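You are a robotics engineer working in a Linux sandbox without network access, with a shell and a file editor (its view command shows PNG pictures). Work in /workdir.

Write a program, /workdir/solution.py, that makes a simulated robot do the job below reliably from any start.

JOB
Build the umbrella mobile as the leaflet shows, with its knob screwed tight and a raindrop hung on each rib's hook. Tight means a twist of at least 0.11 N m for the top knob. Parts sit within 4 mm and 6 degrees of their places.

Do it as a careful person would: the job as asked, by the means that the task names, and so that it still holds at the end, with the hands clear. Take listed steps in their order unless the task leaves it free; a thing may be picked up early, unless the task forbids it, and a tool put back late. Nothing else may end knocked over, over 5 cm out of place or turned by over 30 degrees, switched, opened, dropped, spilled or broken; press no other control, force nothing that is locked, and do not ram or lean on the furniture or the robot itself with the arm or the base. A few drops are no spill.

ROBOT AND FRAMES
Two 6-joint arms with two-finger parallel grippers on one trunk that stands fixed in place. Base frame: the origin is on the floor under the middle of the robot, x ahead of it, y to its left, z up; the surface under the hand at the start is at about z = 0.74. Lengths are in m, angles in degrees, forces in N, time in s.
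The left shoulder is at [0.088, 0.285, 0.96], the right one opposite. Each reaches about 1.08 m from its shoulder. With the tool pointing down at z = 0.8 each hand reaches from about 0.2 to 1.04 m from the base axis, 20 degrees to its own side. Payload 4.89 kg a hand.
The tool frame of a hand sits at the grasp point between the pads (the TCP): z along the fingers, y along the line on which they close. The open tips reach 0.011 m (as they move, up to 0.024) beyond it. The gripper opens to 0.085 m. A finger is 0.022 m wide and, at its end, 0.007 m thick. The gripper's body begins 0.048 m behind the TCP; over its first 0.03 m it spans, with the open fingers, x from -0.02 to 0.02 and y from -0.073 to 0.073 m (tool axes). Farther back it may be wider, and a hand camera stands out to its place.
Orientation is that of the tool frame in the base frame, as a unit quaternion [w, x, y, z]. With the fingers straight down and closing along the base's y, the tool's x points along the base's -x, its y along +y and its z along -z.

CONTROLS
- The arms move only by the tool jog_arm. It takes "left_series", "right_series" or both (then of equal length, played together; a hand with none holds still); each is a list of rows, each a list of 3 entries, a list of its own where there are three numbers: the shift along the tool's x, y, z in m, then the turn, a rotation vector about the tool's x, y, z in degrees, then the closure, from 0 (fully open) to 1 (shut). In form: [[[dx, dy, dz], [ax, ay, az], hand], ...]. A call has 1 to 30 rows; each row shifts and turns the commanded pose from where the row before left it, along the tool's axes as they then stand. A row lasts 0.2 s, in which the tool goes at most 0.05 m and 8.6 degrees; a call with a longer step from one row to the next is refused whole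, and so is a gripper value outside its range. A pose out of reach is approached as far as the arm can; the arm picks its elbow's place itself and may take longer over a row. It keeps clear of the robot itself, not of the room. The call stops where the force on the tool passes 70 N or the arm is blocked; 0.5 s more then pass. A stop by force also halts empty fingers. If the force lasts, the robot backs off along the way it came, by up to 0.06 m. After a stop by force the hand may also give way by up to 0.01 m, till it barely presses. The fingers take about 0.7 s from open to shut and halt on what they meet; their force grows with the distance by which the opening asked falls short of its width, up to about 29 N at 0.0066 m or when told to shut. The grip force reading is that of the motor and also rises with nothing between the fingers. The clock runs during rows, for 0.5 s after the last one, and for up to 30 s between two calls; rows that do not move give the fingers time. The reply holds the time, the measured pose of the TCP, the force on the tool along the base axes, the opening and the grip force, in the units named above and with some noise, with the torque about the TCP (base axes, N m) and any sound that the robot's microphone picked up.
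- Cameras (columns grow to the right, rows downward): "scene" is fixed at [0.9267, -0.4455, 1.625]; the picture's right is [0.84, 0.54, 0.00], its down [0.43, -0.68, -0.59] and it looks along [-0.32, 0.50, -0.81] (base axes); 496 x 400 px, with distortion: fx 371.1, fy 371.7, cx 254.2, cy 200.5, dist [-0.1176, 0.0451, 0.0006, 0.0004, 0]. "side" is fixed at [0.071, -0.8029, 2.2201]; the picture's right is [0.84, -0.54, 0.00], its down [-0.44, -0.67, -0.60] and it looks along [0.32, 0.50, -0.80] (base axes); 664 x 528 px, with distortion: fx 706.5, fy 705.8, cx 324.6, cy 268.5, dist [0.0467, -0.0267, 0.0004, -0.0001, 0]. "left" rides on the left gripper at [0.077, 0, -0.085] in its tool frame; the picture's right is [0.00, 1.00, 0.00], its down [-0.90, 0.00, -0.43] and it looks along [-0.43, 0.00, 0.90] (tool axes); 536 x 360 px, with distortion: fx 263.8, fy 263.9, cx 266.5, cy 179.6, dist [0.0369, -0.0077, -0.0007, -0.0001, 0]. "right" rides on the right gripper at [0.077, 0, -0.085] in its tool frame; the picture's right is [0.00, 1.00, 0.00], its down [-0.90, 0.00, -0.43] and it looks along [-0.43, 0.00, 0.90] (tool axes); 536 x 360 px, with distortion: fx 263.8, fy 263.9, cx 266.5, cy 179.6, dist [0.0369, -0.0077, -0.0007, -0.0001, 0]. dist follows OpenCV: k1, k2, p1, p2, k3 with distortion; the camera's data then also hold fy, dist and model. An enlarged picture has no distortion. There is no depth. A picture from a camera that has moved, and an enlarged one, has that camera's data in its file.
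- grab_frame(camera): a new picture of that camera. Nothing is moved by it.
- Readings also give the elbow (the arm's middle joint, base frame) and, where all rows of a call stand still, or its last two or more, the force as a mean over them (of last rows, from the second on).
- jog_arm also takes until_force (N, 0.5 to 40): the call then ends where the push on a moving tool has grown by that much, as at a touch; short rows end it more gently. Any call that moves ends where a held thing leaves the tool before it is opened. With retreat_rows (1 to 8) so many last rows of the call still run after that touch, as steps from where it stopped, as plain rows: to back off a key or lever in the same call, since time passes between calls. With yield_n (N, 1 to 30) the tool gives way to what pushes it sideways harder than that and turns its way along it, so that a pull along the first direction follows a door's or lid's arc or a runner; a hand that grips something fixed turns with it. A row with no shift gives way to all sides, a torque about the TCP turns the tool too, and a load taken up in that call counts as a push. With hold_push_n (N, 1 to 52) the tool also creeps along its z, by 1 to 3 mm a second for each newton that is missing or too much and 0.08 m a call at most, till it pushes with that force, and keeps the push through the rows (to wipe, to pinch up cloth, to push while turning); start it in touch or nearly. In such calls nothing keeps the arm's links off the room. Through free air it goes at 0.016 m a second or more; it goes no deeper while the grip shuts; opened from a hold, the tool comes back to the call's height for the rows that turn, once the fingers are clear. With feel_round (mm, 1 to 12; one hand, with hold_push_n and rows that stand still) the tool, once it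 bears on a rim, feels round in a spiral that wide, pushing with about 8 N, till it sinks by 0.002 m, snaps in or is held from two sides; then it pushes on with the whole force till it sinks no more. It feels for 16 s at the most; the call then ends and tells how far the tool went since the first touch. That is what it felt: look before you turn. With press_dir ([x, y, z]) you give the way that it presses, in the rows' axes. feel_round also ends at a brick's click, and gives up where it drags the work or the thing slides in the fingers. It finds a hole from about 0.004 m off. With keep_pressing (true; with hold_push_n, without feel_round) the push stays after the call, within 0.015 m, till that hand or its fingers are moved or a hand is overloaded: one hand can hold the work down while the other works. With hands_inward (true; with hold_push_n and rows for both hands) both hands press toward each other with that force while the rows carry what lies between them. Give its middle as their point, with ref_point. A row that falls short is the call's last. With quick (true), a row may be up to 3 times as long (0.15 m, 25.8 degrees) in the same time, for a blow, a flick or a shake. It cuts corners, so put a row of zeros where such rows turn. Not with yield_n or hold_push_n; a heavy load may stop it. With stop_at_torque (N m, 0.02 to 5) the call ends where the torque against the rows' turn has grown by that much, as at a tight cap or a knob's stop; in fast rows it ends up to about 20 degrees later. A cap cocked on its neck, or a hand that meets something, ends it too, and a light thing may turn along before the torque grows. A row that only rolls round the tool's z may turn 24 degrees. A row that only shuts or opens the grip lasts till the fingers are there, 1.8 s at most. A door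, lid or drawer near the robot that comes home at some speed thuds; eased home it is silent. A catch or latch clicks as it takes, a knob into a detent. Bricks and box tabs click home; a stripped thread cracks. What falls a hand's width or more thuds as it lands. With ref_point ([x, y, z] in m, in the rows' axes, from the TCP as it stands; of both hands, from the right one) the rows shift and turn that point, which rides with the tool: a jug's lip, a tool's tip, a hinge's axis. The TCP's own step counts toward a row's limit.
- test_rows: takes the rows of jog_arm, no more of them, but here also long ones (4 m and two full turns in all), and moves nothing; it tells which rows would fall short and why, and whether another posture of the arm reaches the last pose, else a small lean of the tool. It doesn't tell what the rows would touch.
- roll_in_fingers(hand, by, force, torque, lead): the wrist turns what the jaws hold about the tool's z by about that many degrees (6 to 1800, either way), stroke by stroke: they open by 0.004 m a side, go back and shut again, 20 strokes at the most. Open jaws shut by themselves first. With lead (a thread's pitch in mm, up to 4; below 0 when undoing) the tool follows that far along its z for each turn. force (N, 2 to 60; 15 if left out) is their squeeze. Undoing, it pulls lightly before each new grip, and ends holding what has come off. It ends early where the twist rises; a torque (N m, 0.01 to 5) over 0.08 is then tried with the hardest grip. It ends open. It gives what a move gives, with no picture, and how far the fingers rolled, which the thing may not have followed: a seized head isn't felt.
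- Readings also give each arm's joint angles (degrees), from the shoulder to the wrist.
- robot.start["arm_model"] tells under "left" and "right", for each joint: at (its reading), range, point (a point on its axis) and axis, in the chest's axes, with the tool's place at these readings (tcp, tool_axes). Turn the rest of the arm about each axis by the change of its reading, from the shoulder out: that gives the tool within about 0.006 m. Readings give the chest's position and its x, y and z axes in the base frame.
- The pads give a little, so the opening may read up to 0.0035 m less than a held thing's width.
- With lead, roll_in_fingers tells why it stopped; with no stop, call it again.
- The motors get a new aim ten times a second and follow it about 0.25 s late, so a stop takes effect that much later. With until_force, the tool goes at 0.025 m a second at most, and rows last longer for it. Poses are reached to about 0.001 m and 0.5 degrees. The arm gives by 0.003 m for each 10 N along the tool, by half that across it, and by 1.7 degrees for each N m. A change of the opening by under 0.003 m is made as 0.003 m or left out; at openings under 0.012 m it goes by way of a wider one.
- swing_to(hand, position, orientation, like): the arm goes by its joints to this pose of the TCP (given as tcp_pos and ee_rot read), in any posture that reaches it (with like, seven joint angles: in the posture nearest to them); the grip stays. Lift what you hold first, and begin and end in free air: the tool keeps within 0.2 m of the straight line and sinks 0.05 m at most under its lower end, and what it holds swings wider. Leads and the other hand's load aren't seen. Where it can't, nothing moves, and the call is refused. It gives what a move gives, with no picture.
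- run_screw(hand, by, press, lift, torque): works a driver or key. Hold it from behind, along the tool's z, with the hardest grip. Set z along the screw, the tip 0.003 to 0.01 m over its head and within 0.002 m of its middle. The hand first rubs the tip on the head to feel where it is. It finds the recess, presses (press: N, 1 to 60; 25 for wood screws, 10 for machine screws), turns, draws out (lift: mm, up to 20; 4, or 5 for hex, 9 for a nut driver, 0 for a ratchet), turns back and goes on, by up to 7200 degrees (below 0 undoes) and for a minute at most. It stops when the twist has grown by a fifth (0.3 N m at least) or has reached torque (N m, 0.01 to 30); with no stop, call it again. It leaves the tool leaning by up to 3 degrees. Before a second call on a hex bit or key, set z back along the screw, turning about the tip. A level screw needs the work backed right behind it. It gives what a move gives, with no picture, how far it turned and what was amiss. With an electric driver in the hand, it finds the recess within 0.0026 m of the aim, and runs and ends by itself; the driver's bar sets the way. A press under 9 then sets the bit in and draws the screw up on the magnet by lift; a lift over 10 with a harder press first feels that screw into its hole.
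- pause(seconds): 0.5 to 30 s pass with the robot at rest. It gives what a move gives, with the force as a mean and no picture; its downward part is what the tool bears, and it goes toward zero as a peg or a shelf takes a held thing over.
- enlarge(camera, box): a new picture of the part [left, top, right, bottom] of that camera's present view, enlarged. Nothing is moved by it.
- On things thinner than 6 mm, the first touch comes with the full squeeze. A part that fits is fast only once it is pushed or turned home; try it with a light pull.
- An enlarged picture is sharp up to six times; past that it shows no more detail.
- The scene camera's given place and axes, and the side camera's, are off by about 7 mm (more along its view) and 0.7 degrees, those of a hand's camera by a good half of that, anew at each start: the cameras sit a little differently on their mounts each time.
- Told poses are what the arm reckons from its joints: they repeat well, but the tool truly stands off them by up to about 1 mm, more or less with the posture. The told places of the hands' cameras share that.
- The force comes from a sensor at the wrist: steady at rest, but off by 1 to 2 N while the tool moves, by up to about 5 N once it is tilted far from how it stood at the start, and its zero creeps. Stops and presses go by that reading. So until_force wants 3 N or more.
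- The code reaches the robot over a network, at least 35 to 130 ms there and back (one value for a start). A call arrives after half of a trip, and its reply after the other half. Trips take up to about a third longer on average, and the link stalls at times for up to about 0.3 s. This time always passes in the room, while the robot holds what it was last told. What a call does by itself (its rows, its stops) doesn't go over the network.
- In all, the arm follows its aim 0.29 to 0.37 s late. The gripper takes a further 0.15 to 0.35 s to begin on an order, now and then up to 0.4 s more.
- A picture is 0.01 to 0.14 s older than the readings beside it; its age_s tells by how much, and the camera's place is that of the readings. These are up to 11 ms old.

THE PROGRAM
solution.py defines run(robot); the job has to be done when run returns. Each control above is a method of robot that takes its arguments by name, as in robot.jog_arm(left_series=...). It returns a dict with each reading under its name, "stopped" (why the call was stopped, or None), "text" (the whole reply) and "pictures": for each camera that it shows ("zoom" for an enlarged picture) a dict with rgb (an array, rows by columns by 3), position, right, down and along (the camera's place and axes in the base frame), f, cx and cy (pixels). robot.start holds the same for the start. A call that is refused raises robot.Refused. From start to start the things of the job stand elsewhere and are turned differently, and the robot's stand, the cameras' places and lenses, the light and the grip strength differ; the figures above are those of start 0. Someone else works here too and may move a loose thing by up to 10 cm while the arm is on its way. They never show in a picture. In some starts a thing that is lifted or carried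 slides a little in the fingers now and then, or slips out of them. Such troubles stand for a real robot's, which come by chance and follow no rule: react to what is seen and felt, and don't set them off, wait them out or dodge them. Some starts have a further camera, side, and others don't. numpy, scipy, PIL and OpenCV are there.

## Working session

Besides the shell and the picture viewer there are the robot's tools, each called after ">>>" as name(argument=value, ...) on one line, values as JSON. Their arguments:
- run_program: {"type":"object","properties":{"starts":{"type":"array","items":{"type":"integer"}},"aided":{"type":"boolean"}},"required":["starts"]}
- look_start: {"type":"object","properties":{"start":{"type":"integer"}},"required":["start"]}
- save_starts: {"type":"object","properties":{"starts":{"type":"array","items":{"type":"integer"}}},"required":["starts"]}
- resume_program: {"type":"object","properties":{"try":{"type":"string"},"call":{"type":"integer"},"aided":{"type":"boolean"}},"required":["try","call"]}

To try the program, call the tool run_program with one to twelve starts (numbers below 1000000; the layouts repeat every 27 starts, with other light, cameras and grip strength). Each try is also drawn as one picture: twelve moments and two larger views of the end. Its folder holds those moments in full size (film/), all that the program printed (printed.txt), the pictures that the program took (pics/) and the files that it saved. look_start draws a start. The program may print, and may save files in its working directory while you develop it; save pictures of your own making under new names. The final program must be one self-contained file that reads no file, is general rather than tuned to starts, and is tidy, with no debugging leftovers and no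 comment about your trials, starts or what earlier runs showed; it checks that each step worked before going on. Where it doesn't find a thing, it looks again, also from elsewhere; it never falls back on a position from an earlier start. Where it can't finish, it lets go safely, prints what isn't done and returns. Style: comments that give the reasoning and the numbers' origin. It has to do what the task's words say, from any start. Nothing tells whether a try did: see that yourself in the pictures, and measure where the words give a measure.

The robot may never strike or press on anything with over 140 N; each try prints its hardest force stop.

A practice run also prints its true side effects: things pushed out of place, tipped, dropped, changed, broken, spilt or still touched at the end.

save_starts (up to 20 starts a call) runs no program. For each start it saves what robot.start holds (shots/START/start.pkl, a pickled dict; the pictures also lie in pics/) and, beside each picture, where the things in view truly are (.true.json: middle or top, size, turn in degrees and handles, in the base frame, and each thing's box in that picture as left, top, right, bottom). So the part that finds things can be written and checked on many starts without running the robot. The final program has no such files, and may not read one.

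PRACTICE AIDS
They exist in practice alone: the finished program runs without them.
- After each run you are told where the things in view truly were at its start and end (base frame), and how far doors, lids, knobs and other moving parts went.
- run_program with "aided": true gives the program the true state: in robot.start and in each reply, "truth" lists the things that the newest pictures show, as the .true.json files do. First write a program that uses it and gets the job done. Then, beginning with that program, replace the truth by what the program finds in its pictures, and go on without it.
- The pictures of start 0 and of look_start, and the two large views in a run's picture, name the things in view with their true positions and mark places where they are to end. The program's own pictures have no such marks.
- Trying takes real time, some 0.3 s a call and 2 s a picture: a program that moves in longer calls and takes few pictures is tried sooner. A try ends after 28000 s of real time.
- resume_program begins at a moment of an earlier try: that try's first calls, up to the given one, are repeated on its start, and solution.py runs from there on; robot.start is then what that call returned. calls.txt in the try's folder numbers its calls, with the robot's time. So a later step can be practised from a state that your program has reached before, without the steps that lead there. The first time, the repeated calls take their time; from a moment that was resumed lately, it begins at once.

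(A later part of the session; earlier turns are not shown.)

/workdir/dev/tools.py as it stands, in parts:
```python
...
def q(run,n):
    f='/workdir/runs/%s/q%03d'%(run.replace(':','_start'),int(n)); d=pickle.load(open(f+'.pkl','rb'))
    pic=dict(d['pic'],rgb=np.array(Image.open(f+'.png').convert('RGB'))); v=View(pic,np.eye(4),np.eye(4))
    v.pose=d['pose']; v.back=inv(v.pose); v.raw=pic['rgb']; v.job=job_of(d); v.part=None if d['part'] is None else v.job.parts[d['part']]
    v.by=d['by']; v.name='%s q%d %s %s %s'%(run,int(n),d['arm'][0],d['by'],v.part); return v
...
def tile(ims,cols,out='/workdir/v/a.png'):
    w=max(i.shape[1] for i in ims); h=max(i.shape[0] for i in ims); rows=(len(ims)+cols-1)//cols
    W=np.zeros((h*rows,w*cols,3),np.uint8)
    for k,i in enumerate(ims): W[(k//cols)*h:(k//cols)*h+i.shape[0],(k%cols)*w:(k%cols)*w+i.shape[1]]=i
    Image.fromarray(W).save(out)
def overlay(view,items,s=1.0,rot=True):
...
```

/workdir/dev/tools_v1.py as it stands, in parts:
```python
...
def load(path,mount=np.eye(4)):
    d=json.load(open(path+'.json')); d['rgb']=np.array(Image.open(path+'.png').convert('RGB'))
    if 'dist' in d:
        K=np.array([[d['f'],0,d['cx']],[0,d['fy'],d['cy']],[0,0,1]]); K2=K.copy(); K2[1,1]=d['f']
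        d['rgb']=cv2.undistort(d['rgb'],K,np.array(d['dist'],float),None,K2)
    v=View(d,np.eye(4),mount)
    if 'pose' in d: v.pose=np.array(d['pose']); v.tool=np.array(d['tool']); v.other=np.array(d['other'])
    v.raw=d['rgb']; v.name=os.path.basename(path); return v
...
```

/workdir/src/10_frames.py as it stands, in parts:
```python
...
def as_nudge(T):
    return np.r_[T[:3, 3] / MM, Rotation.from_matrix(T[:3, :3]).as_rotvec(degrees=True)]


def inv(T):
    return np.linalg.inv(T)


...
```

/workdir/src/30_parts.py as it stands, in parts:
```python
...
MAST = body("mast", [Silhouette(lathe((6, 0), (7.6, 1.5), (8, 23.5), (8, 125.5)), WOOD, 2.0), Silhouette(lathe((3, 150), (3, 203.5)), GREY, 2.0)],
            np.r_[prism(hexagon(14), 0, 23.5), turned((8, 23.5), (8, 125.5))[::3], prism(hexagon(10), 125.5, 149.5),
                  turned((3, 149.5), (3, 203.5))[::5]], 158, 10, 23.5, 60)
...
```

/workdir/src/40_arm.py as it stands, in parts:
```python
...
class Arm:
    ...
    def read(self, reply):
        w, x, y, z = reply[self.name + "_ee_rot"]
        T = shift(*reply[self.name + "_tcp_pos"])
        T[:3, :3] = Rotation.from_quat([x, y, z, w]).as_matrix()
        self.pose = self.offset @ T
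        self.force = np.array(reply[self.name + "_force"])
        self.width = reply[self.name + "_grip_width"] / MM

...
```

```bash
cd /workdir && cat src/60_job.py
```

```text
# ---------------------------------------------------------------------------
# The job.
# ---------------------------------------------------------------------------

TRIES = 8
TIGHT = 0.17        # N m: half as much again as the job asks, for the noise in the wrist's reading


class Job(Bench):

    # -- Getting ready ----------------------------------------------------------

    def survey(self):
        self.find(self.right, "tray")
        self.find(self.left, "rack")
        self.find(self.left, "base")
        self.draw_base_near()
        self.right.shift_frame(np.eye(4))
        base = self.calibrate(self.left)
        self.note("base", base)
        self.watch(self.left)
        # The arms reckon their places about a millimetre apart; the right one is put in the left one's frame.
        apart = place(base) - place(self.calibrate(self.right))
        if np.linalg.norm(apart) > 5 * MM:
            raise Trouble("the base was not where it had been")
        self.right.shift_frame(shift(*apart))
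        self.table = base[2, 3] - BOARDS["base"].height * MM
        # With the cameras' mounts known, tray and rack are found to a millimetre or two.
        for arm, name in ((self.right, "tray"), (self.left, "rack")):
            self.find(arm, name, anew=True)

    def draw_base_near(self):
        """Sets the base nearer if the hands could not reach all round the finished mobile."""
        def within_reach(p, spare=0.0):
            # The hands go up to 0.135 m from the mast at 0.17 m over the base, and need room to watch it.
            return abs(p[1]) + spare < 0.08 and all(
                arm.reaches(upright(p + [*(0.135 + spare) * unit(p[:2] - arm.shoulder[:2]), 0.17], 0) @ DOWN) for arm in self.arms)

        def leeway(p):
            rim = carry(shift(*p - now) @ self.where["base"], BASE_TOP.points)
            outside = [np.abs(carry(inv(self.where[name]), rim)[:, :2]) / MM - BOARDS[name].corners.max(0) for name in ("tray", "rack")]
            return np.linalg.norm(np.maximum(np.concatenate(outside), 0), axis=1).min()

        now = place(self.where["base"])
        if within_reach(now) or self.built(MAST):
            return
        spots = [now + [x, y, 0] for x in np.arange(-0.3, 0.05, 0.01) for y in np.arange(-0.15, 0.15, 0.01)]
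        spots = [p for p in spots if within_reach(p, 0.01) and leeway(p) > 6]
        spots = [p for p in spots if min(map(leeway, np.linspace(now, p, 6))) >= min(leeway(now), 6) - 1]
        if not spots:
            return
        goal = min(spots, key=lambda p: np.linalg.norm(p - now) / MM + 3 * max(0, 35 - leeway(p)))
        arm = self.left
        # The collar has twelve flats, 33 mm across; the fingertips stay 2 mm over the base's top.
        grip = min((at(z=25.5) @ turn(z=a) @ DOWN for a in range(15, 360, 30)),
                   key=lambda T: abs(arm.roll(self.where["base"] @ T)))
        arm.set_fingers(60, now=False)
        arm.travel(raised(self.where["base"] @ grip, 70), self.high)
        self.follow(arm, "base")
        grip, way = self.where["base"] @ grip, shift(*goal - place(self.where["base"]))
        arm.feel(grip, 6, 5)
        arm.set_fingers(0)
        log("collar", arm.width, place(way))  # DEV
        try:
            if abs(arm.width - 33) > 3:
                raise Trouble("the base's collar is not between the fingers")
            # Its weight of 10 N takes up 3 mm of the lift.
            if arm.jog(arm.line(grip, raised(grip, 7), 4) + arm.line(raised(grip, 7), way @ raised(grip, 7), 12)):
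                raise Trouble("the base does not move")
            arm.feel(way @ raised(grip, -1), 9, 1.5)
        finally:
            arm.set_fingers(60)
        self.note("base", way @ self.where["base"])
        arm.move(raised(arm.aim, 90))
        self.follow(arm, "base")
        arm.withdraw(self.high)

    # -- Choosing a grip --------------------------------------------------------

    def awkwardness(self, arm, T, at_base):
        """Grows as the wrist nears its stop, and as knuckles or camera near the mast or the ribs."""
        posts = [(pose, 8) for part, pose in self.standing() if part.kind is MAST and part.state == "stored"]
        if self.built(MAST) and not at_base:
            posts.append((self.where["base"], 122 if self.built(RIB) else 32))
        cost = (arm.roll(T) / 165) ** 2 + 100 * (abs(arm.roll(T)) > 165) + 50 * (not arm.reaches(raised(T, 30)))
        for post, radius in posts:
            for x, y, size in ((0, 50, 25), (0, -50, 25), (77, 0, 32)):
                space = np.linalg.norm((place(T @ at(x, y)) - place(post))[:2]) / MM - size - radius
                cost += max(0, (40 - space) / 15) ** 2
        return cost

    def best_site(self, arm, part, grip):
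        """Of the turns in which the part fits its site, the easiest from this grip: cost and site."""
        sites = [part.site @ turn(z=a) for a in range(0, 360, part.kind.period)]
        # A rib is best held with the camera on the hub's side, where it keeps over the mobile.
        extra = 3 * (part.kind is RIB and grip[0, 0] > 0)
        return min(((extra + self.awkwardness(arm, self.where[part.frame] @ site @ grip, True), site) for site in sites),
                   key=lambda option: option[0])

    def cost_to_go(self, arm, part, grip, width):
        """What is left to do from a grip: building the part in, or one pass to the other hand, or two."""
        if workable(part.kind, grip):
            return min(self.best_site(arm, part, grip)[0], 10)
        return 5 + min([cost for cost, _, _ in passes(part.kind, grip, width, thorough=False)], default=5)

    # -- Taking a part ----------------------------------------------------------

    def take(self, arm, part, pose, width, play):
        """Shuts the fingers on the part, which is at this pose, and checks them for its width."""
        opened = arm.width
        arm.set_fingers(0)
        log("gripped", part, arm.width, width, arm.force)  # DEV
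        if not max(0.9 * width - 3.5, 2.5) < arm.width < 1.1 * width + 2:
            arm.set_fingers(opened)
            return False
        # The pads centre the part between them, and square a flat one to themselves.
        held = inv(arm.pose) @ pose
        if workable(part.kind, inv(held)):
            held = at(y=-carry(held, part.kind.solid.mean(0))[1] / MM) @ held
        if part.kind.flat and width < 6:
            pivot = np.array([0, 0, 0.015])
            normal = held[:3, 1] * np.sign(held[1, 1])
            held = about(pivot, turn(*np.degrees(np.cross(normal, (0, 1, 0))))) @ held
            held[1, 3] = 0
        arm.load, part.state, part.pose, part.play = part, "held", held, play
        return True

    def pick(self, part):
        """Takes a part from its place in the tray or the rack, with the hand on that side."""
        arm, kind = self.right if part.holder == "tray" else self.left, part.kind
        self.watch(self.other(arm))
        # Only the mast is so tall that the tool may have to lean to reach it.
        grip = min((grip for grip in kind.grips if kind is MAST or grip[2, 2] < -0.999),
                   key=lambda grip: self.awkwardness(arm, self.store(part) @ grip, False)
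                   + self.best_site(arm, part, grip)[0] + 200 * (1 + grip[2, 2]))
        arm.set_fingers(min(kind.width + 17, 85), now=False)
        arm.travel(raised(self.store(part) @ grip, 70), self.high)
        self.follow(arm, part.holder)
        store = self.store(part)
        arm.trim(raised(store @ grip, 45))
        blocked = arm.feel(shift(*place(arm.aim) - place(arm.pose)) @ store @ grip, 6, 5)
        if blocked or not self.take(arm, part, store, kind.width, (4, 0, 4, 0, 1 if kind is KNOB else 4, 0)):
            part.state, part.pose = "lost", store
            raise Trouble(f"the {part} is not in its place in the {part.holder}")
        arm.withdraw(self.high)

    def gather(self, part):
        """Takes a part up however it lies, by the best pinch that the things round it allow."""
        kind, pose = part.kind, part.pose
        middle = carry(pose, kind.solid.mean(0))
        arm = self.left if middle[1] > 0 else self.right
        self.park(self.other(arm))

        def start(T):
            # The line of the fingers is clear; on it the hand begins above the mobile or well beside it.
            return T @ at(z=-min(250, 110 / max(np.hypot(T[0, 2], T[1, 2]), 0.1)))

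        # A little chance in the costs makes a second try differ from a first that has failed.
        options = [(cost + self.rng.uniform(0, 0.3 * self.attempt) + (arm.roll(pose @ grip) / 165) ** 2, grip, width)
                   for cost, grip, width in pinches(kind, -pose[2, :3], carry(inv(pose), self.obstacles(middle)))
                   if self.free(arm, pose @ grip) and self.free(arm, start(pose @ grip))]
        part.state = "lost"
        if not options:
            raise Trouble(f"there is no room to grip the {part}")
        cost, grip, width = min(sorted(options, key=lambda option: option[0])[:60],
                                key=lambda option: option[0] + self.cost_to_go(arm, part, *option[1:]))
        log("gather", part, len(options), cost, width, as_nudge(grip), workable(kind, grip))  # DEV
        goal, opened = pose @ grip, opening_for(width)
        arm.set_fingers(opened, now=False)
        arm.travel(start(goal), self.high)
        arm.exit = [-0.06 * goal[:3, 2]]
        arm.trim(goal @ at(z=-40))
        # What the part lies on is felt for, and the tips then keep 0.5 mm over it as they swing shut.
        swing = fingertips(width) - fingertips(opened)
        beyond = 0 if workable(kind, grip) and kind.flat else swing + 2.5
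        touched = arm.feel(shift(*place(arm.aim) - place(arm.pose)) @ goal @ at(z=beyond), 4, 1.5)
        short = swing - as_nudge(inv(goal) @ arm.pose)[2]
        log("reached", touched, short, arm.force)  # DEV
        if touched and short > 4:
            raise Trouble(f"the fingers met something on their way to the {part}")
        if touched or beyond:
            arm.move(arm.aim @ at(z=-swing - 0.5 if touched else -swing))
        if not self.take(arm, part, pose, width, (4, 1, 3, 5, 6, 6)):
            raise Trouble(f"the fingers missed the {part}")
        from_mast = (middle - place(self.where["top"])) * (1, 1, 0)
        if not self.built(RIB) or np.linalg.norm(from_mast) > 0.15 or middle[2] > self.site(self.built(RIB)[0])[2, 3]:
            arm.exit = None
        elif middle[2] > self.table + 0.08:
            arm.exit = [(0, 0, 0.007), 0.035 * unit(from_mast)]             # off a hook
        else:
            arm.exit = [(0, 0, 0.014), place(start(goal)) - place(goal)]    # out from under the ribs
        arm.withdraw(self.high)

    def inspect(self, arm, part, toward):
        """Shows the part to the cameras, to see how it really sits in the fingers.

        The hand stands with its own camera over the mast, turned as near to the pose toward as
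        leaves the part open to the watching hand: a plate's face, or the gap between the fingers.
        """
        watcher, kind = self.other(arm), part.kind
        self.watch(watcher)
        by_faces = kind.flat and arm.width < 6
        shows = []
        for yaw in (90 * by_faces, 90 * by_faces + 180):
            tcp = place(upright(place(at_height(self.where["base"], self.high)), yaw - 80 * watcher.side) @ at(77))
            shows.append(upright(tcp, yaw + bearing(tcp - place(watcher.pose @ CAMERA))) @ DOWN)
        arm.travel(min(shows, key=lambda T: abs(arm.roll(T) - arm.roll(toward)) + 999 * (abs(arm.roll(T)) > 165)), self.high)
        tool, points = arm.pose @ at(z=15), carry(arm.pose @ part.pose, kind.solid)
        views = [watcher.look(points, 25)] + ([] if by_faces else [arm.look(points, 15)])
        play = np.array(part.play) * (1, 0, 1, 0, 1, 0) if by_faces else np.maximum(part.play, (0, 0.3, 0, 0.5, 0, 0))

        def best_of(starts):
            fits = [refit(views, kind.models, tool, play, (6, 3, 1.5, 0.8), start, [at(z=-15) @ part.pose] * len(kind.models))
                    for start in starts]
            return max(fits, key=lambda fit: fit[1].mean() + 0.05 * (fit is fits[0]))

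        # The arms agree to a millimetre or two only, so a plate is measured from the pad in front of it.
        if by_faces:
            near_pad = pad(np.sign(carry(inv(tool), place(views[0].pose))[1]), kind.models[0].paint)
            seen, share = refit(views, [near_pad], arm.pose, (1, 0, 1, 0, 0, 0), (3, 1.5, 0.8))
            log("pad", as_nudge(inv(arm.pose) @ seen), share)  # DEV
            tool = seen @ at(z=15)

        # A part that slides does so between the pads: mostly downward, and it may swing as it goes.
        new, shares = best_of([(0, 0, z, 0, 0, 0) for z in (0, 6, 12)])
        if shares.max() < 0.45:
            new, shares = best_of([(x, 0, z, 0, pitch, 0) for x in (0, -8, 8) for z in range(-6, 25, 6) for pitch in range(-30, 31, 15)])
        log("inspect", part, as_nudge(inv(tool) @ new), shares.ravel())  # DEV
        if shares.max() < 0.2:
            self.put_down(arm)
            raise Trouble(f"the {part} cannot be made out in the fingers")
        part.pose = at(z=15) @ inv(tool) @ new @ at(z=-15) @ part.pose

    def hand_over(self, giver, part):
        """Passes the part to the other hand, in a grip that is nearer to the one it is built in from."""
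        taker, kind, held = self.other(giver), part.kind, part.pose
        middle, options = carry(held, kind.solid.mean(0)), []
        for cost, grip, width in sorted(passes(kind, inv(held), giver.width), key=lambda option: option[0])[:60]:
            # The tools form a V, each leaning toward its own shoulder, in the clear before the robot.
            z = (held @ grip)[:3, 2]
            vee = framed(middle, giver.side * (z - (0, 0, 1)), -(z + (0, 0, 1)))
            cost += self.cost_to_go(taker, part, grip, width)
            for swing in (0, -25, 25):
                T = upright([0.5, 0, self.high + 0.02], swing) @ inv(vee)
                poses = (giver, T), (taker, T @ held @ grip), (taker, T @ held @ grip @ at(z=-90))
                if all(arm.reaches(pose) and abs(arm.roll(pose)) < 160 for arm, pose in poses):
                    options.append((cost + abs(swing) / 25 + self.rng.uniform(0, 0.5 * self.attempt), T, grip, width))
        if not options:
            self.put_down(giver)
            raise Trouble(f"the other hand cannot get at the {part}")
        cost, T, grip, width = min(options, key=lambda option: option[0])
        log("pass", part, len(options), cost, width, as_nudge(grip), giver.roll(T), taker.roll(T @ held @ grip))  # DEV
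        taker.set_fingers(opening_for(width), now=False)
        self.park(taker)
        giver.travel(T, self.high)
        pose = giver.pose @ held
        taker.travel(pose @ grip @ at(z=-90), self.high)
        taker.exit = [-0.09 * (pose @ grip)[:3, 2]]
        taker.trim(pose @ grip @ at(z=-50))
        if taker.feel(pose @ grip, 4) or not self.take(taker, part, pose, width, (4, 1, 3, 3, 6, 3)):
            raise Trouble(f"the other hand missed the {part}")
        giver.load = None
        giver.set_fingers(giver.width + 10)
        giver.move(giver.aim @ at(z=-90), stride=15)
        taker.exit = None
        self.park(giver)

    def put_down(self, arm):
        """Lays what the hand holds on the emptiest piece of the table, to be sought and gripped anew."""
        furniture = self.furniture()[::20, :2]
        spots = [(x, y * arm.side) for x in np.arange(0.4, 0.6, 0.03) for y in np.arange(-0.05, 0.35, 0.03)]
        spot = max(spots, key=lambda spot: min(np.linalg.norm(furniture - spot, axis=1).min(), 0.12) + 0.1 * spot[0])
        self.park(self.other(arm))
        length = carry(arm.load.pose, arm.load.kind.solid)[:, 2].max()
        goal = upright([*spot, self.table + max(length, 0.025)], 0) @ DOWN
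        arm.travel(raised(goal, 45), self.high)
        arm.feel(raised(goal, -10), 4)
        arm.let_go("lost")
        arm.set_fingers(min(arm.width + 30, 85))
        arm.withdraw(self.high)

    # -- Building it in ---------------------------------------------------------

    def seat(self, arm, part, site):
        """Lowers the part by feel till it is home. Where it meets the rim, it tries round about."""
        kind, goal = part.kind, site @ inv(part.pose)
        # The openings are bevelled and about 1.7 mm wider than what goes in, so steps of 1.1 mm find them.
        ring = [(x, y, 0, 0, 0, 0) for x, y in ((1.1, 0), (-1.1, 0), (0, 1.1), (0, -1.1))]
        tries = [np.zeros(6)] + ring
        if self.attempt:
            tries += [(0, 0, 0, 0, 0, a) for a in (8, -8, 16, -16, 23, -23, 30) if kind in (MAST, HUB)]
            tries += [(x, y, 0, 0, 0, 0) for x, y in ngon(8, 2.2)]
        # The knob comes to rest on the first turn of the thread, about 5 mm short of its seat.
        home, height = 7 if kind is KNOB else min(kind.depth, 18) / 3, kind.depth + 18
        for offset in tries:
            aim = site @ nudge(offset) @ inv(part.pose)
            arm.trim(raised(aim, height), place(part.pose))
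            for force in (6, 12):
                touched = arm.feel(at_height(arm.aim, goal[2, 3] - 9 * MM), force)
                short = (arm.pose[2, 3] - goal[2, 3]) / MM
                log("felt", part, force, offset, touched, as_nudge(inv(goal) @ arm.pose)[:3] * (1, 1, -1), arm.force)  # DEV
                if not 2.2 < short < kind.depth / 2 or kind is KNOB:
                    break
            if not touched or short > kind.depth + 5:
                break
            if short < home:
                return
            height = min(short + 8, kind.depth + 3)
            arm.move(raised(arm.aim, height - short))
        raise Trouble(f"the {part} did not go home")

    def insert(self, arm, part):
        kind, grip = part.kind, inv(part.pose)
        site = self.best_site(arm, part, grip)[1]
        if part.frame == "top" and kind is not HUB:
            self.sight_top(arm)
            arm.move(at_height(self.where["top"] @ site @ grip, self.high))
        else:
            arm.travel(raised(self.where["base"] @ site @ grip, kind.depth + 36), self.high)
            self.follow(arm, "base")
        site = self.where[part.frame] @ site
        self.seat(arm, part, site)
        # The knob stays in the fingers for turning if they are in line with its axis.
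        if kind is not KNOB or np.any(np.abs(as_nudge(inv(DOWN) @ grip)[:2]) > 2) or grip[2, 2] > -0.997:
            arm.let_go("placed")
            arm.set_fingers(kind.width + 10)
            arm.withdraw(self.high)

    def hang(self, arm, part):
        """Threads the drop's hole over the hook's lip from outside, and sets it down on the hook."""
        grip = inv(part.pose)
        site = self.best_site(arm, part, grip)[1]
        rib = self.site(part) @ inv(ON_HOOK)
        out = rib[:3, 0] * 22 * MM
        # Lifted by 7 mm, the hole clears the lip by 3 mm or more all round.
        arm.travel(shift(*out) @ raised(self.where["top"] @ site @ grip, 75), self.high)
        arm.feel(raised(arm.aim, -68), 4, 5)
        views = [hand.look(carry(rib, RIB.solid)) for hand in self.arms]
        new, shares = refit(views, RIB.models, rib, (2, 2, 2, 0.5, 2, 3))
        log("rib", as_nudge(inv(rib) @ new), shares.ravel())  # DEV
        if shares.max() < 0.25:
            self.moved(arm, "base")
        goal = shift(*place(new @ at(103.5, 0, -21)) - place(rib @ at(103.5, 0, -21))) @ self.where["top"] @ site @ grip
        arm.trim(shift(*out) @ raised(goal, 7))
        arm.exit = [1.3 * out]
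        if arm.feel(raised(goal, 7), 3):
            raise Trouble(f"the {part} did not pass over its hook")
        arm.exit = None
        arm.move(raised(goal, 0.8), stride=3)
        arm.let_go("placed")
        arm.set_fingers(10)
        arm.withdraw(self.high)

    def tighten(self, arm, knob):
        """Screws the knob down till the twist is reached, then sets the mast straight again."""
        if arm.load:
            arm.let_go("placed")
        else:
            self.watch(self.other(arm))
            arm.set_fingers(opening_for(KNOB.width), now=False)
            arm.travel(at_height(upright(place(self.site(knob)), 0) @ DOWN @ at(-77), self.high), self.high)
            self.sight_top(arm)
            goal = min((self.site(knob) @ at(z=4) @ grip for grip in KNOB.grips if grip[2, 2] < -0.999), key=lambda T: abs(arm.roll(T)))
            arm.move(at_height(goal, self.high))
            arm.trim(raised(goal, 35))
            if arm.feel(goal, 5):
                raise Trouble("the fingers met something over the knob")
        # The thread's pitch is 1 mm, and a call makes about three turns of the six that are needed.
        for _ in range(5):
            reply = self.robot.roll_in_fingers(hand=arm.name, by=1800, force=20, torque=TIGHT, lead=1.0)
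            arm.read(reply)
            arm.aim, arm.closure = arm.pose, 1 - arm.width / 85
            log("rolled", reply["text"][-100:], (arm.pose[2, 3] - self.site(knob)[2, 3]) / MM)  # DEV
            if reply["stopped"]:
                break
        if "torque asked for" not in (reply["stopped"] or ""):
            knob.state = "lost"
            raise Trouble(f"the knob has not come tight ({reply['stopped'] or 'it keeps turning'})")
        # Tightening turns the mast through the play of its socket. Turning it back takes next to no
        # twist; the move ends at under half of the knob's, so that the knob cannot come loose.
        for again in (True, True, False):
            self.sight_top(arm)
            off = np.abs(as_nudge(inv(self.where["base"]) @ self.where["top"])[3:])
            if not again or np.all(off < (0.4, 0.4, 1.2)):
                break
            back = self.where["base"] @ inv(self.where["top"])
            arm.set_fingers(0)
            arm.jog(arm.line(arm.aim, back @ arm.aim, 0.5), stop_at_torque=0.4 * TIGHT)
            arm.set_fingers(opening_for(KNOB.width))
        arm.withdraw(self.high)

    def mount(self, part):
        """Takes a part from whatever state it is in to being built in and seen there."""
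        if part.state == "lost":
            self.locate(part)
            if part.state == "built" and part.kind is KNOB:
                part.state = "placed"
        if part.state == "stored":
            self.pick(part)
        elif part.state == "loose":
            self.gather(part)
        arm = self.right if part.holder == "tray" else self.left
        if part.state == "held":
            for _ in range(4):
                arm = self.left if self.left.load else self.right
                grip = inv(part.pose)
                self.inspect(arm, part, self.where[part.frame] @ self.best_site(arm, part, grip)[1] @ grip)
                if workable(part.kind, inv(part.pose)) and self.best_site(arm, part, inv(part.pose))[0] < 100:
                    break
                self.hand_over(arm, part)
            else:
                raise Trouble(f"the {part} is still not held the right way up")
            self.hang(arm, part) if part.kind is DROP else self.insert(arm, part)
        if part.state != "built":
            self.watch(self.other(arm))
            if part.kind is KNOB:
                self.tighten(arm, part)
            self.confirm(arm, part)

    def persist(self, step, *parts):
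        """Runs a step, and after any trouble backs both hands off and runs it again."""
        for self.attempt in range(TRIES):
            try:
                for arm in self.arms:
                    arm.withdraw(self.high)
                return step(*parts)
            except (Trouble, self.robot.Refused) as trouble:
                print(f"Trouble: {trouble}.")
                log("TROUBLE", trouble)  # DEV
        raise Trouble(f"{TRIES} tries at one step have failed")

    def build(self):
        if not self.where:  # DEV
            self.persist(self.survey)  # DEV
        #F self.persist(self.survey)
        for part in self.parts:
            if part.state == "built": continue  # DEV
            checkpoint(self, part)  # DEV
            self.persist(self.mount, part)
        # What the knob does not clamp could have been knocked since, so it is looked at once more.
        for part in self.built(DROP) + self.built(DUCK) + self.built(SPLASH):
            part.state = "placed"
            checkpoint(self, part)  # DEV
            self.persist(self.mount, part)

    def finish(self):
        """Lays down whatever is still held and takes both hands away."""
        for arm in self.arms:
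            if arm.load:
                self.put_down(arm)
        for arm in self.arms:
            self.park(arm)


def run(robot):
    job = Job(robot)
    restore(job)  # DEV
    for step in (job.build, lambda: job.persist(job.finish)):
        try:
            step()
        except Trouble as trouble:
            print(f"Giving up: {trouble}.")
    missing = [str(part) for part in job.parts if part.state != "built"]
    print("Not built in: " + ", ".join(missing) if missing else "The mobile is built and its knob is tight.")
```

```bash
cd /workdir && cat dev/hooks.py dev/tools.py dev/show.py build.py
```

```text
# ---- dev hooks ----
import json, pickle, traceback, time
from PIL import Image
np.set_printoptions(precision=2, suppress=True, linewidth=200)
_S = dict(n=0, calls=0, t=0.0, job=None, part=None)
def P(T): return '[%.4f %.4f %.4f yaw %.2f]' % (*place(T), yaw_of(T))
def log(*a):
    s = ' '.join('%.3g' % x if isinstance(x, (float, np.floating)) else str(x).replace('\n', '') for x in a)
    with open('log.txt', 'a') as f: f.write('c%d p%d t%.0f %s\n' % (_S['calls'], _S['n'], _S['t'], s))
class _Robot:
    def __init__(s, r):
        s._r = r; s.start = r.start; s.Refused = r.Refused
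        if RESUME:
            s.start = dict(pictures={k: dict(f=1, cx=1, cy=1, rgb=np.zeros((2, 2, 3))) for k in ('left', 'right')})
            for k in ('left', 'right'): s.start.update({k + '_ee_rot': [0, 0, 1, 0], k + '_tcp_pos': [0, 0, 0], k + '_force': [0, 0, 0], k + '_grip_width': 0})
    def __getattr__(s, name):
        f = getattr(s._r, name)
        def call(**k):
            r = f(**k); _S['calls'] += 1; _S['t'] = r.get('time', _S['t']); _S['last'] = r
            with open('replies.txt', 'a') as o: o.write('c%d %s %s\n%s\n' % (_S['calls'], name, {a: b for a, b in k.items() if 'series' not in a}, r['text']))
            if r.get('stopped') and 'until_force' not in k: log('STOPPED', name, r['stopped'])
            if 'heard' in r['text']: log('HEARD', r['text'][r['text'].index('heard'):][:60])
            return r
        return call
def _plain(o): return {k: v for k, v in vars(o).items() if k not in ('robot', 'left', 'right', 'arms', 'parts', 'load', 'rng')}
def _state(job):
    return dict(job=_plain(job), left=_plain(job.left), right=_plain(job.right), S={k: _S[k] for k in ('n', 'calls', 't')},
                parts=[(p.state, p.pose, p.play) for p in job.parts], part=job.parts.index(_S['part']) if _S['part'] else None,
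                loads=[job.parts.index(a.load) if a.load else None for a in job.arms])
_look = Arm.look
def look(self, *a, **k):
    v = _look(self, *a, **k); pic = _S['last']['pictures']['zoom']; _S['n'] += 1
    name = 'q%03d' % _S['n']
    Image.fromarray(np.asarray(pic['rgb']).astype(np.uint8)).save(name + '.png')
    d = _state(_S['job']); d.update(pic={k: x for k, x in pic.items() if k != 'rgb'}, pose=v.pose, arm=self.name,
                                    by=[f.name for f in traceback.extract_stack() if f.name[0] != '<'][-2])
    pickle.dump(d, open(name + '.pkl', 'wb'))
    return v
Arm.look = look
def checkpoint(job, part):
    _S['part'] = part
    pickle.dump(_state(job), open('state_%d.pkl' % _S['calls'], 'wb')); log('== checkpoint', part, part.state)
    if str(part) == STOP_AT: raise SystemExit
def _load(job, d):
    vars(job).update(d['job']); vars(job.left).update(d['left']); vars(job.right).update(d['right'])
    for p, (state, pose, play) in zip(job.parts, d['parts']): p.state, p.pose, p.play = state, pose, play
    for a, i in zip(job.arms, d['loads']): a.load = None if i is None else job.parts[i]
def restore(job):
    _S['job'] = job
    if RESUME:
        d = pickle.loads(RESUME); _load(job, d); _S.update(d['S'])
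_run = run
def run(robot):
    try: _run(_Robot(robot))
    except SystemExit: pass
    except Exception: log('CRASH', traceback.format_exc()); traceback.print_exc()
    log('END cpu', time.process_time())
import json,glob,os,sys,pickle,time
from PIL import Image
for _f in sorted(glob.glob('/workdir/src/*.py')): exec(compile(open(_f).read(),_f,'exec'))
np.set_printoptions(precision=2,suppress=True,linewidth=170)
QUIET=False
def log(*a):
    if not QUIET: print(*['%.3g'%x if isinstance(x,(float,np.floating)) else x for x in a])
def P(T): return '[%.4f %.4f %.4f yaw %.2f]' % (*place(T), yaw_of(T))
class _R:
    Refused=KeyError
    start=dict(pictures={k: dict(f=1, cx=1, cy=1, rgb=np.zeros((2, 2, 3))) for k in ('left', 'right')})
    for k in ('left', 'right'): start.update({k + '_ee_rot': [0, 0, 1, 0], k + '_tcp_pos': [0, 0, 0], k + '_force': [0, 0, 0], k + '_grip_width': 0})
def job_of(d):
    job=Job(_R()); vars(job).update(d['job']); vars(job.left).update(d['left']); vars(job.right).update(d['right'])
    for p, (state, pose, play) in zip(job.parts, d['parts']): p.state, p.pose, p.play = state, pose, play
    for a, i in zip(job.arms, d['loads']): a.load = None if i is None else job.parts[i]
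    return job
def q(run,n):
    f='/workdir/runs/%s/q%03d'%(run.replace(':','_start'),int(n)); d=pickle.load(open(f+'.pkl','rb'))
    pic=dict(d['pic'],rgb=np.array(Image.open(f+'.png').convert('RGB'))); v=View(pic,np.eye(4),np.eye(4))
    v.pose=d['pose']; v.back=inv(v.pose); v.raw=pic['rgb']; v.job=job_of(d); v.part=None if d['part'] is None else v.job.parts[d['part']]
    v.by=d['by']; v.name='%s q%d %s %s %s'%(run,int(n),d['arm'][0],d['by'],v.part); return v
def rect(view,T,x0,x1,y0,y1,ppm,grid=5,label=10):
    """picture of plane (x,y) of frame T, mm ranges; y up"""
    xs=x0+(np.arange(int((x1-x0)*ppm))+.5)/ppm; ys=y1-(np.arange(int((y1-y0)*ppm))+.5)/ppm
    X,Y=np.meshgrid(xs,ys); P=carry(T,np.stack([X,Y,0*X],-1)*MM)
    im=cv2.remap(view.raw,view.project(P).astype(np.float32),None,cv2.INTER_CUBIC)
    if grid:
        for gx in np.arange(np.ceil(x0/grid)*grid,x1,grid):
            for gy in np.arange(np.ceil(y0/grid)*grid,y1,grid):
                cv2.circle(im,(int((gx-x0)*ppm),int((y1-gy)*ppm)),1,(255,255,255) if (gx%label or gy%label) else (0,255,255),-1)
            if gx%label==0: cv2.putText(im,'%d'%gx,(int((gx-x0)*ppm)-8,12),0,0.4,(255,0,255),1)
        for gy in np.arange(np.ceil(y0/label)*label,y1,label): cv2.putText(im,'%d'%gy,(0,int((y1-gy)*ppm)+4),0,0.4,(255,0,255),1)
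    return im
def tile(ims,cols,out='/workdir/v/a.png'):
    w=max(i.shape[1] for i in ims); h=max(i.shape[0] for i in ims); rows=(len(ims)+cols-1)//cols
    W=np.zeros((h*rows,w*cols,3),np.uint8)
    for k,i in enumerate(ims): W[(k//cols)*h:(k//cols)*h+i.shape[0],(k%cols)*w:(k%cols)*w+i.shape[1]]=i
    Image.fromarray(W).save(out)
def overlay(view,items,s=1.0,rot=True):
    im=cv2.resize(view.raw,None,fx=s,fy=s,interpolation=cv2.INTER_CUBIC)
    for T,m in items:
        Tc=inv(view.pose)@T; o=m.seen_from(place(inv(Tc)))
        for u in view.pixels(carry(Tc,o.points)):
            u=(u+.5)*s-.5
            if abs(u).max()<1e4: cv2.circle(im,(int(u[0]*16),int(u[1]*16)),12,(255,0,255),-1,cv2.LINE_AA,4)
    im=im[::-1,::-1].copy() if rot else im
    cv2.putText(im,view.name,(3,12),0,0.45,(255,255,0),1)
    return im
exec(open('/workdir/dev/tools.py').read())
if __name__=='__main__' and len(sys.argv)>3:
    cols,ov=int(sys.argv[1]),sys.argv[2]; ims=[]; run=None
    for a in sys.argv[3:]:
        if ':' in a: run=a; continue
        for n in (range(int(a.split('-')[0]),int(a.split('-')[1])+1) if '-' in a else [a]):
            v=q(run,n); it=[]; j=v.job
            if 'w' in ov: it+=[(j.where[k],b.outline) for k,b in BOARDS.items() if k in j.where]
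            if 'h' in ov: it+=[(a.pose@a.load.pose,m) for a in j.arms if a.load for m in a.load.kind.models]
            if 's' in ov and v.part: it+=[(j.site(v.part),m) for m in v.part.kind.models]
            ims.append(overlay(v,it,float(os.environ.get('S',1))))
    tile(ims,cols)
import sys,glob
a=dict(x.split('=',1) for x in sys.argv[1:] if '=' in x)
s=''.join(open(f).read() for f in sorted(glob.glob('/workdir/src/*.py')))
if 'final' in sys.argv:
    s=''.join(l for l in s.splitlines(True) if not l.rstrip().endswith('# DEV')).replace('#F ','')
else:
    s+=open('/workdir/dev/hooks.py').read()
    s+='RESUME = %r\nSTOP_AT = %r\n'%(open(a['resume'],'rb').read() if 'resume' in a else None,a.get('stop'))
    if 'extra' in a: s+=open(a['extra']).read()
compile(s,'solution.py','exec'); open('/workdir/solution.py','w').write(s); print(len(s.splitlines()),'lines')
```

```bash
cd /workdir && cat > /tmp/m1.py <<'E'
exec(open('/workdir/dev/tools.py').read())
ims=[]
for run,n in (('017:27',35),('017:29',37),('017:32',35),('017:34',37)):
    after=q(run,n+2)
    arm=after.job.right
    for k in (n,n+1):
        v=q(run,k)
        it=[(v.job.right.pose@arm.load.pose,m) for m in MAST.models]
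        ims.append(overlay(v,it,1.4))
    print(run, as_nudge(inv(arm.load.pose)), as_nudge(v.job.right.pose), as_nudge(v.job.left.pose))
tile(ims,2)
E
python3 /tmp/m1.py
```

```text
017:27 [   0.02   -1.91  157.34 -126.19  126.35    1.7 ] [ 637.8    96.62 1074.04  138.19 -115.34    0.54] [ 610.    251.8  1187.8    96.78  115.73  -29.68]
017:29 [   0.37    0.46  157.21  126.56 -126.21    1.93] [ 662.83   72.07 1075.25  137.36 -115.97    0.  ] [ 635.7   227.3  1188.3    96.85  115.46  -29.97]
017:32 [  -0.46    1.18  157.54  126.61 -126.31    2.28] [ 547.85   33.24 1073.86 -137.62  115.85   -0.  ] [ 520.2   188.3  1187.8    96.76  115.38  -30.46]
017:34 [   0.67   -0.96  159.06  126.67 -127.13    1.31] [ 656.62   67.68 1073.46  137.7  -115.92    0.  ] [ 629.    222.3  1187.4    96.61  115.71  -30.31]
```

View /workdir/v/a.png

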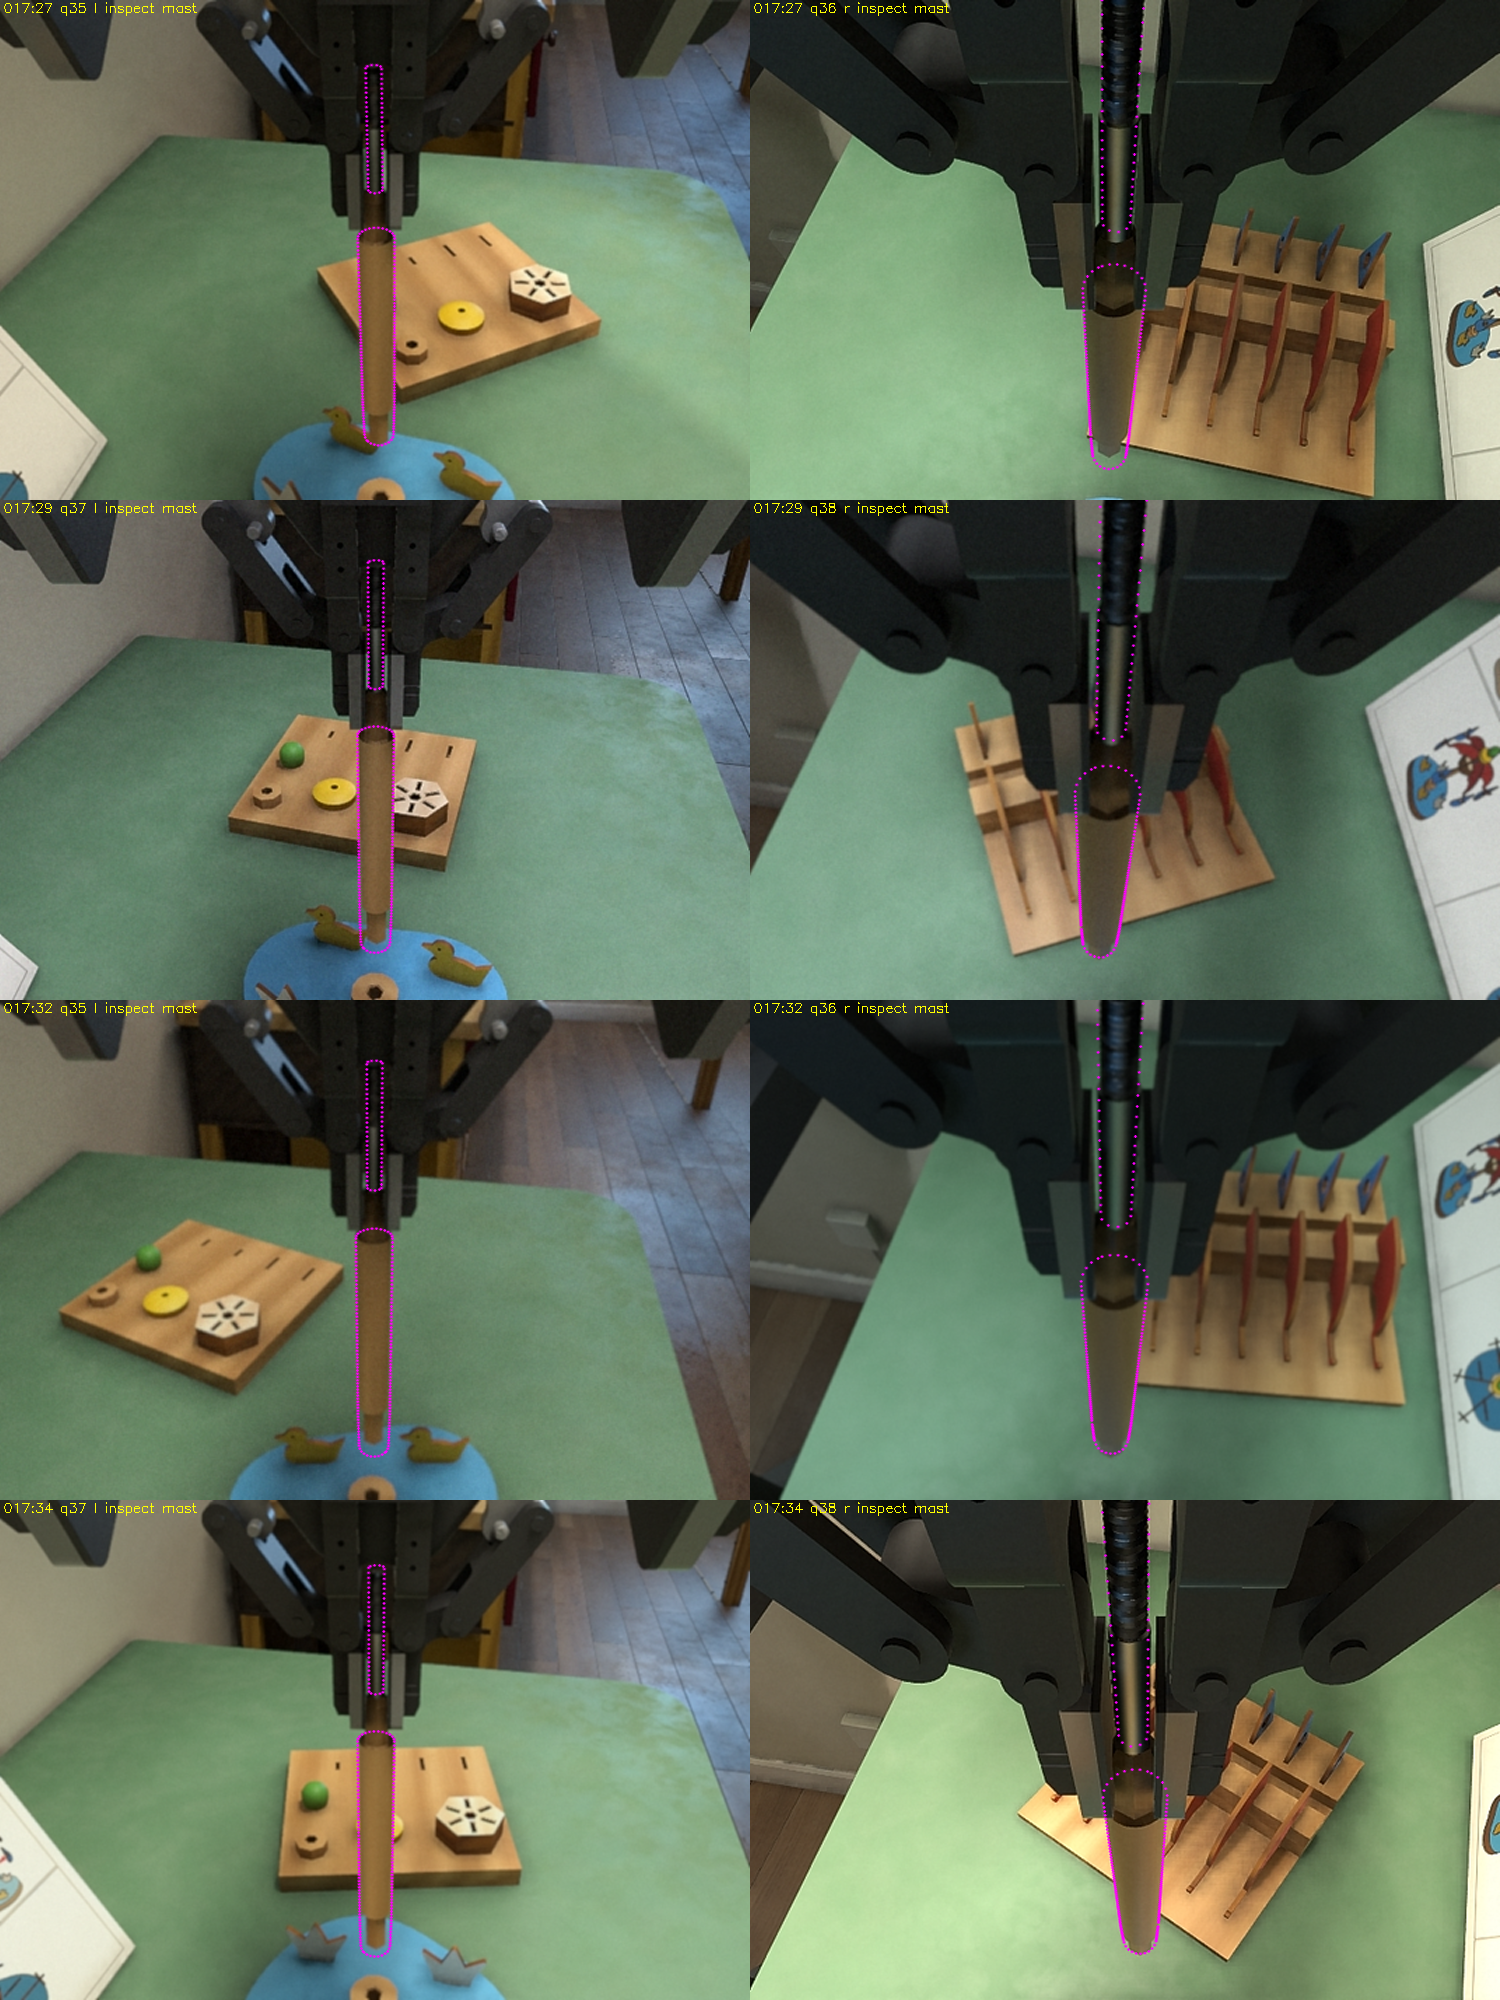

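```bash
cd /workdir && for s in 27 29 30 34 37; do echo "=== $s"; grep -E " pad " runs/017_start$s/log.txt | cut -d' ' -f5- | tr -d '\n' | sed 's/  */ /g; s/ 0\. 0\. 0\. *\]/]/g; s/-0\. /0. /g'; echo; done; grep -h -B3 -A3 "fell short" runs/017_start{27,37}/log.txt
```

```text
=== 27
[-0.03 0. -1. 0. 0. 0. ] [[0.55]][ 0. 0. -1.15] [[0.53]][-0.13 0. -1.18 0. 0. 0. ] [[0.14]][-0.36 0. -1.11] [[0.41]][ 0.53 0. -1.25 0. 0. 0. ] [[0.24]][ 0.44 0. -1.37 0. 0. 0. ] [[0.24]][ 0.43 0. -0.94 0. 0. 0. ] [[0.25]][-0.45 0. -0.59] [[0.54]][ 0.47 0. -1.2] [[0.23]][ 0.44 0. -0.97 0. 0. 0. ] [[0.24]][ 0.04 0. -0.33 0. 0. 0. ] [[0.15]][-0.03 0. -0.35 0. 0. 0. ] [[0.14]][ 0.72 0. 0.05 0. 0. 0. ] [[0.14]][ 0.61 0. -0.25 0. 0. 0. ] [[0.14]][ 0.14 0. -0.28] [[0.14]][ 0.03 0. -0.32 0. 0. 0. ] [[0.14]]
=== 29
[ 0.91 0. -0.55 0. 0. 0. ] [[0.57]][ 0.75 0. -0.51 0. 0. 0. ] [[0.58]][ 0.8 0. -0.74 0. 0. 0. ] [[0.39]][ 1.07 0. -0.8 0. 0. 0. ] [[0.4]][ 0.29 0. -0.33] [[0.32]][ 0.52 0. -0.31 0. 0. 0. ] [[0.3]][ 0.33 0. -0.14] [[0.3]][ 0.12 0. -0.47 0. 0. 0. ] [[0.43]][ 0.32 0. -0.37 0. 0. 0. ] [[0.29]][ 0.42 0. -0.45 0. 0. 0. ] [[0.3]][ 0.48 0. -0.32 0. 0. 0. ] [[0.14]][ 0.48 0. 0.27 0. 0. 0. ] [[0.15]][ 0.59 0. 0.06 0. 0. 0. ] [[0.16]][ 0.1 0. 0.01 0. 0. 0. ] [[0.16]][-0.73 0. -0.1 0. 0. 0. ] [[0.15]][-0.37 0. -0.08] [[0.15]]
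=== 30
[ 1.13 0. -0.83 0. 0. 0. ] [[0.58]][ 1.11 0. -0.8 0. 0. 0. ] [[0.54]][-0.71 0. -0.86] [[0.]][-0.23 0. -0.98 0. 0. 0. ] [[0.]][ 0.47 0. -0.93 0. 0. 0. ] [[0.43]][-0.07 0. -0.32 0. 0. 0. ] [[0.52]][ 0.16 0. -0.77 0. 0. 0. ] [[0.47]][ 0.18 0. -0.49 0. 0. 0. ] [[0.51]][-0.19 0. -0.76] [[0.46]][-0.12 0. -0.51 0. 0. 0. ] [[0.53]][ 0.31 0. -0.16] [[0.14]][ 0.29 0. -0.16 0. 0. 0. ] [[0.14]][ 0.66 0. -0.16 0. 0. 0. ] [[0.15]][ 0.07 0. -0.25 0. 0. 0. ] [[0.14]][ 0.53 0. -0.13 0. 0. 0. ] [[0.15]][-0.01 0. -0.17 0. 0. 0. ] [[0.15]]
=== 34
[ 0.97 0. -0.56 0. 0. 0. ] [[0.56]][ 0.88 0. -0.46 0. 0. 0. ] [[0.57]][ 0.75 0. -0.55 0. 0. 0. ] [[0.41]][ 1.02 0. -0.64 0. 0. 0. ] [[0.41]][-0.35 0. -1.03 0. 0. 0. ] [[0.5]][ 0.37 0. -0.83 0. 0. 0. ] [[0.46]][-0.12 0. -1.15 0. 0. 0. ] [[0.52]][ 0.46 0. -1.17 0. 0. 0. ] [[0.36]][ 0.26 0. -0.95 0. 0. 0. ] [[0.45]][ 0.39 0. -0.82] [[0.48]][-0.11 0. -0.9 0. 0. 0. ] [[0.14]][-0.11 0. -0.7 0. 0. 0. ] [[0.14]][-0.17 0. -0.91 0. 0. 0. ] [[0.15]][-0.18 0. -0.61 0. 0. 0. ] [[0.14]][ 0.27 0. -0.89 0. 0. 0. ] [[0.14]][-0.03 0. -0.84 0. 0. 0. ] [[0.14]]
=== 37
[ 0.17 0. -0.38 0. 0. 0. ] [[0.58]][ 0.06 0. -0.35 0. 0. 0. ] [[0.57]][-0.12 0. -0.23 0. 0. 0. ] [[0.08]][-2.2 0. 0.85 0. 0. 0. ] [[0.01]][ 0.71 0. -1.11 0. 0. 0. ] [[0.57]][ 0.49 0. -1.43 0. 0. 0. ] [[0.48]][ 0.6 0. -1.23] [[0.57]][ 0.29 0. -1.38 0. 0. 0. ] [[0.55]][ 0.51 0. -1.18 0. 0. 0. ] [[0.56]][ 0.18 0. -1.29 0. 0. 0. ] [[0.59]][-0.16 0. -0.95] [[0.15]][-0.05 0. -0.91 0. 0. 0. ] [[0.15]][ 0.03 0. -1.11 0. 0. 0. ] [[0.14]][-0.22 0. -0.87] [[0.15]][-0.19 0. -0.36 0. 0. 0. ] [[0.15]][-0.18 0. -0.39 0. 0. 0. ] [[0.15]]
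c391 p89 t906 == checkpoint drop 2 stored
c393 p90 t912 follow rack [0.05 0.35 0.71 0.   0.   0.  ] [[0.39]]
c397 p90 t918 gripped drop 2 4 4 [-1.9 -0.1  0.1]
c401 p90 t932 TROUBLE the left hand stopped on its way (it fell short)
c402 p91 t932 pad [-0.03 -0.   -0.35  0.   -0.    0.  ] [[0.14]]
c402 p91 t932 inspect drop 2 [-1.06 -0.    0.25 -0.    0.09  0.  ] [0.62]
c406 p93 t940 rib [-0.36 -0.28  0.24  0.37 -1.15 -0.17] [0.71 0.74]
--
c829 p140 t1610 rib [-1.25 -0.35  0.95 -0.41 -2.07 -0.33] [0.44 0.72]
c838 p141 t1626 confirm drop 4 left [1.67 1.25] [[0.51]] 0.623
c838 p141 t1626 == checkpoint drop 5 stored
c840 p141 t1636 TROUBLE the left hand stopped on its way (it fell short)
c844 p142 t1642 follow rack [-0.02 -0.01  0.13  0.    0.   -0.09] [[0.37]]
c847 p142 t1648 gripped drop 5 4 4 [ 0.3 -0.8  2.4]
c850 p142 t1655 STOPPED jog_arm stopped in row 12 (left hand): the held thing left the tool; the commanded pose is now the measured one
```

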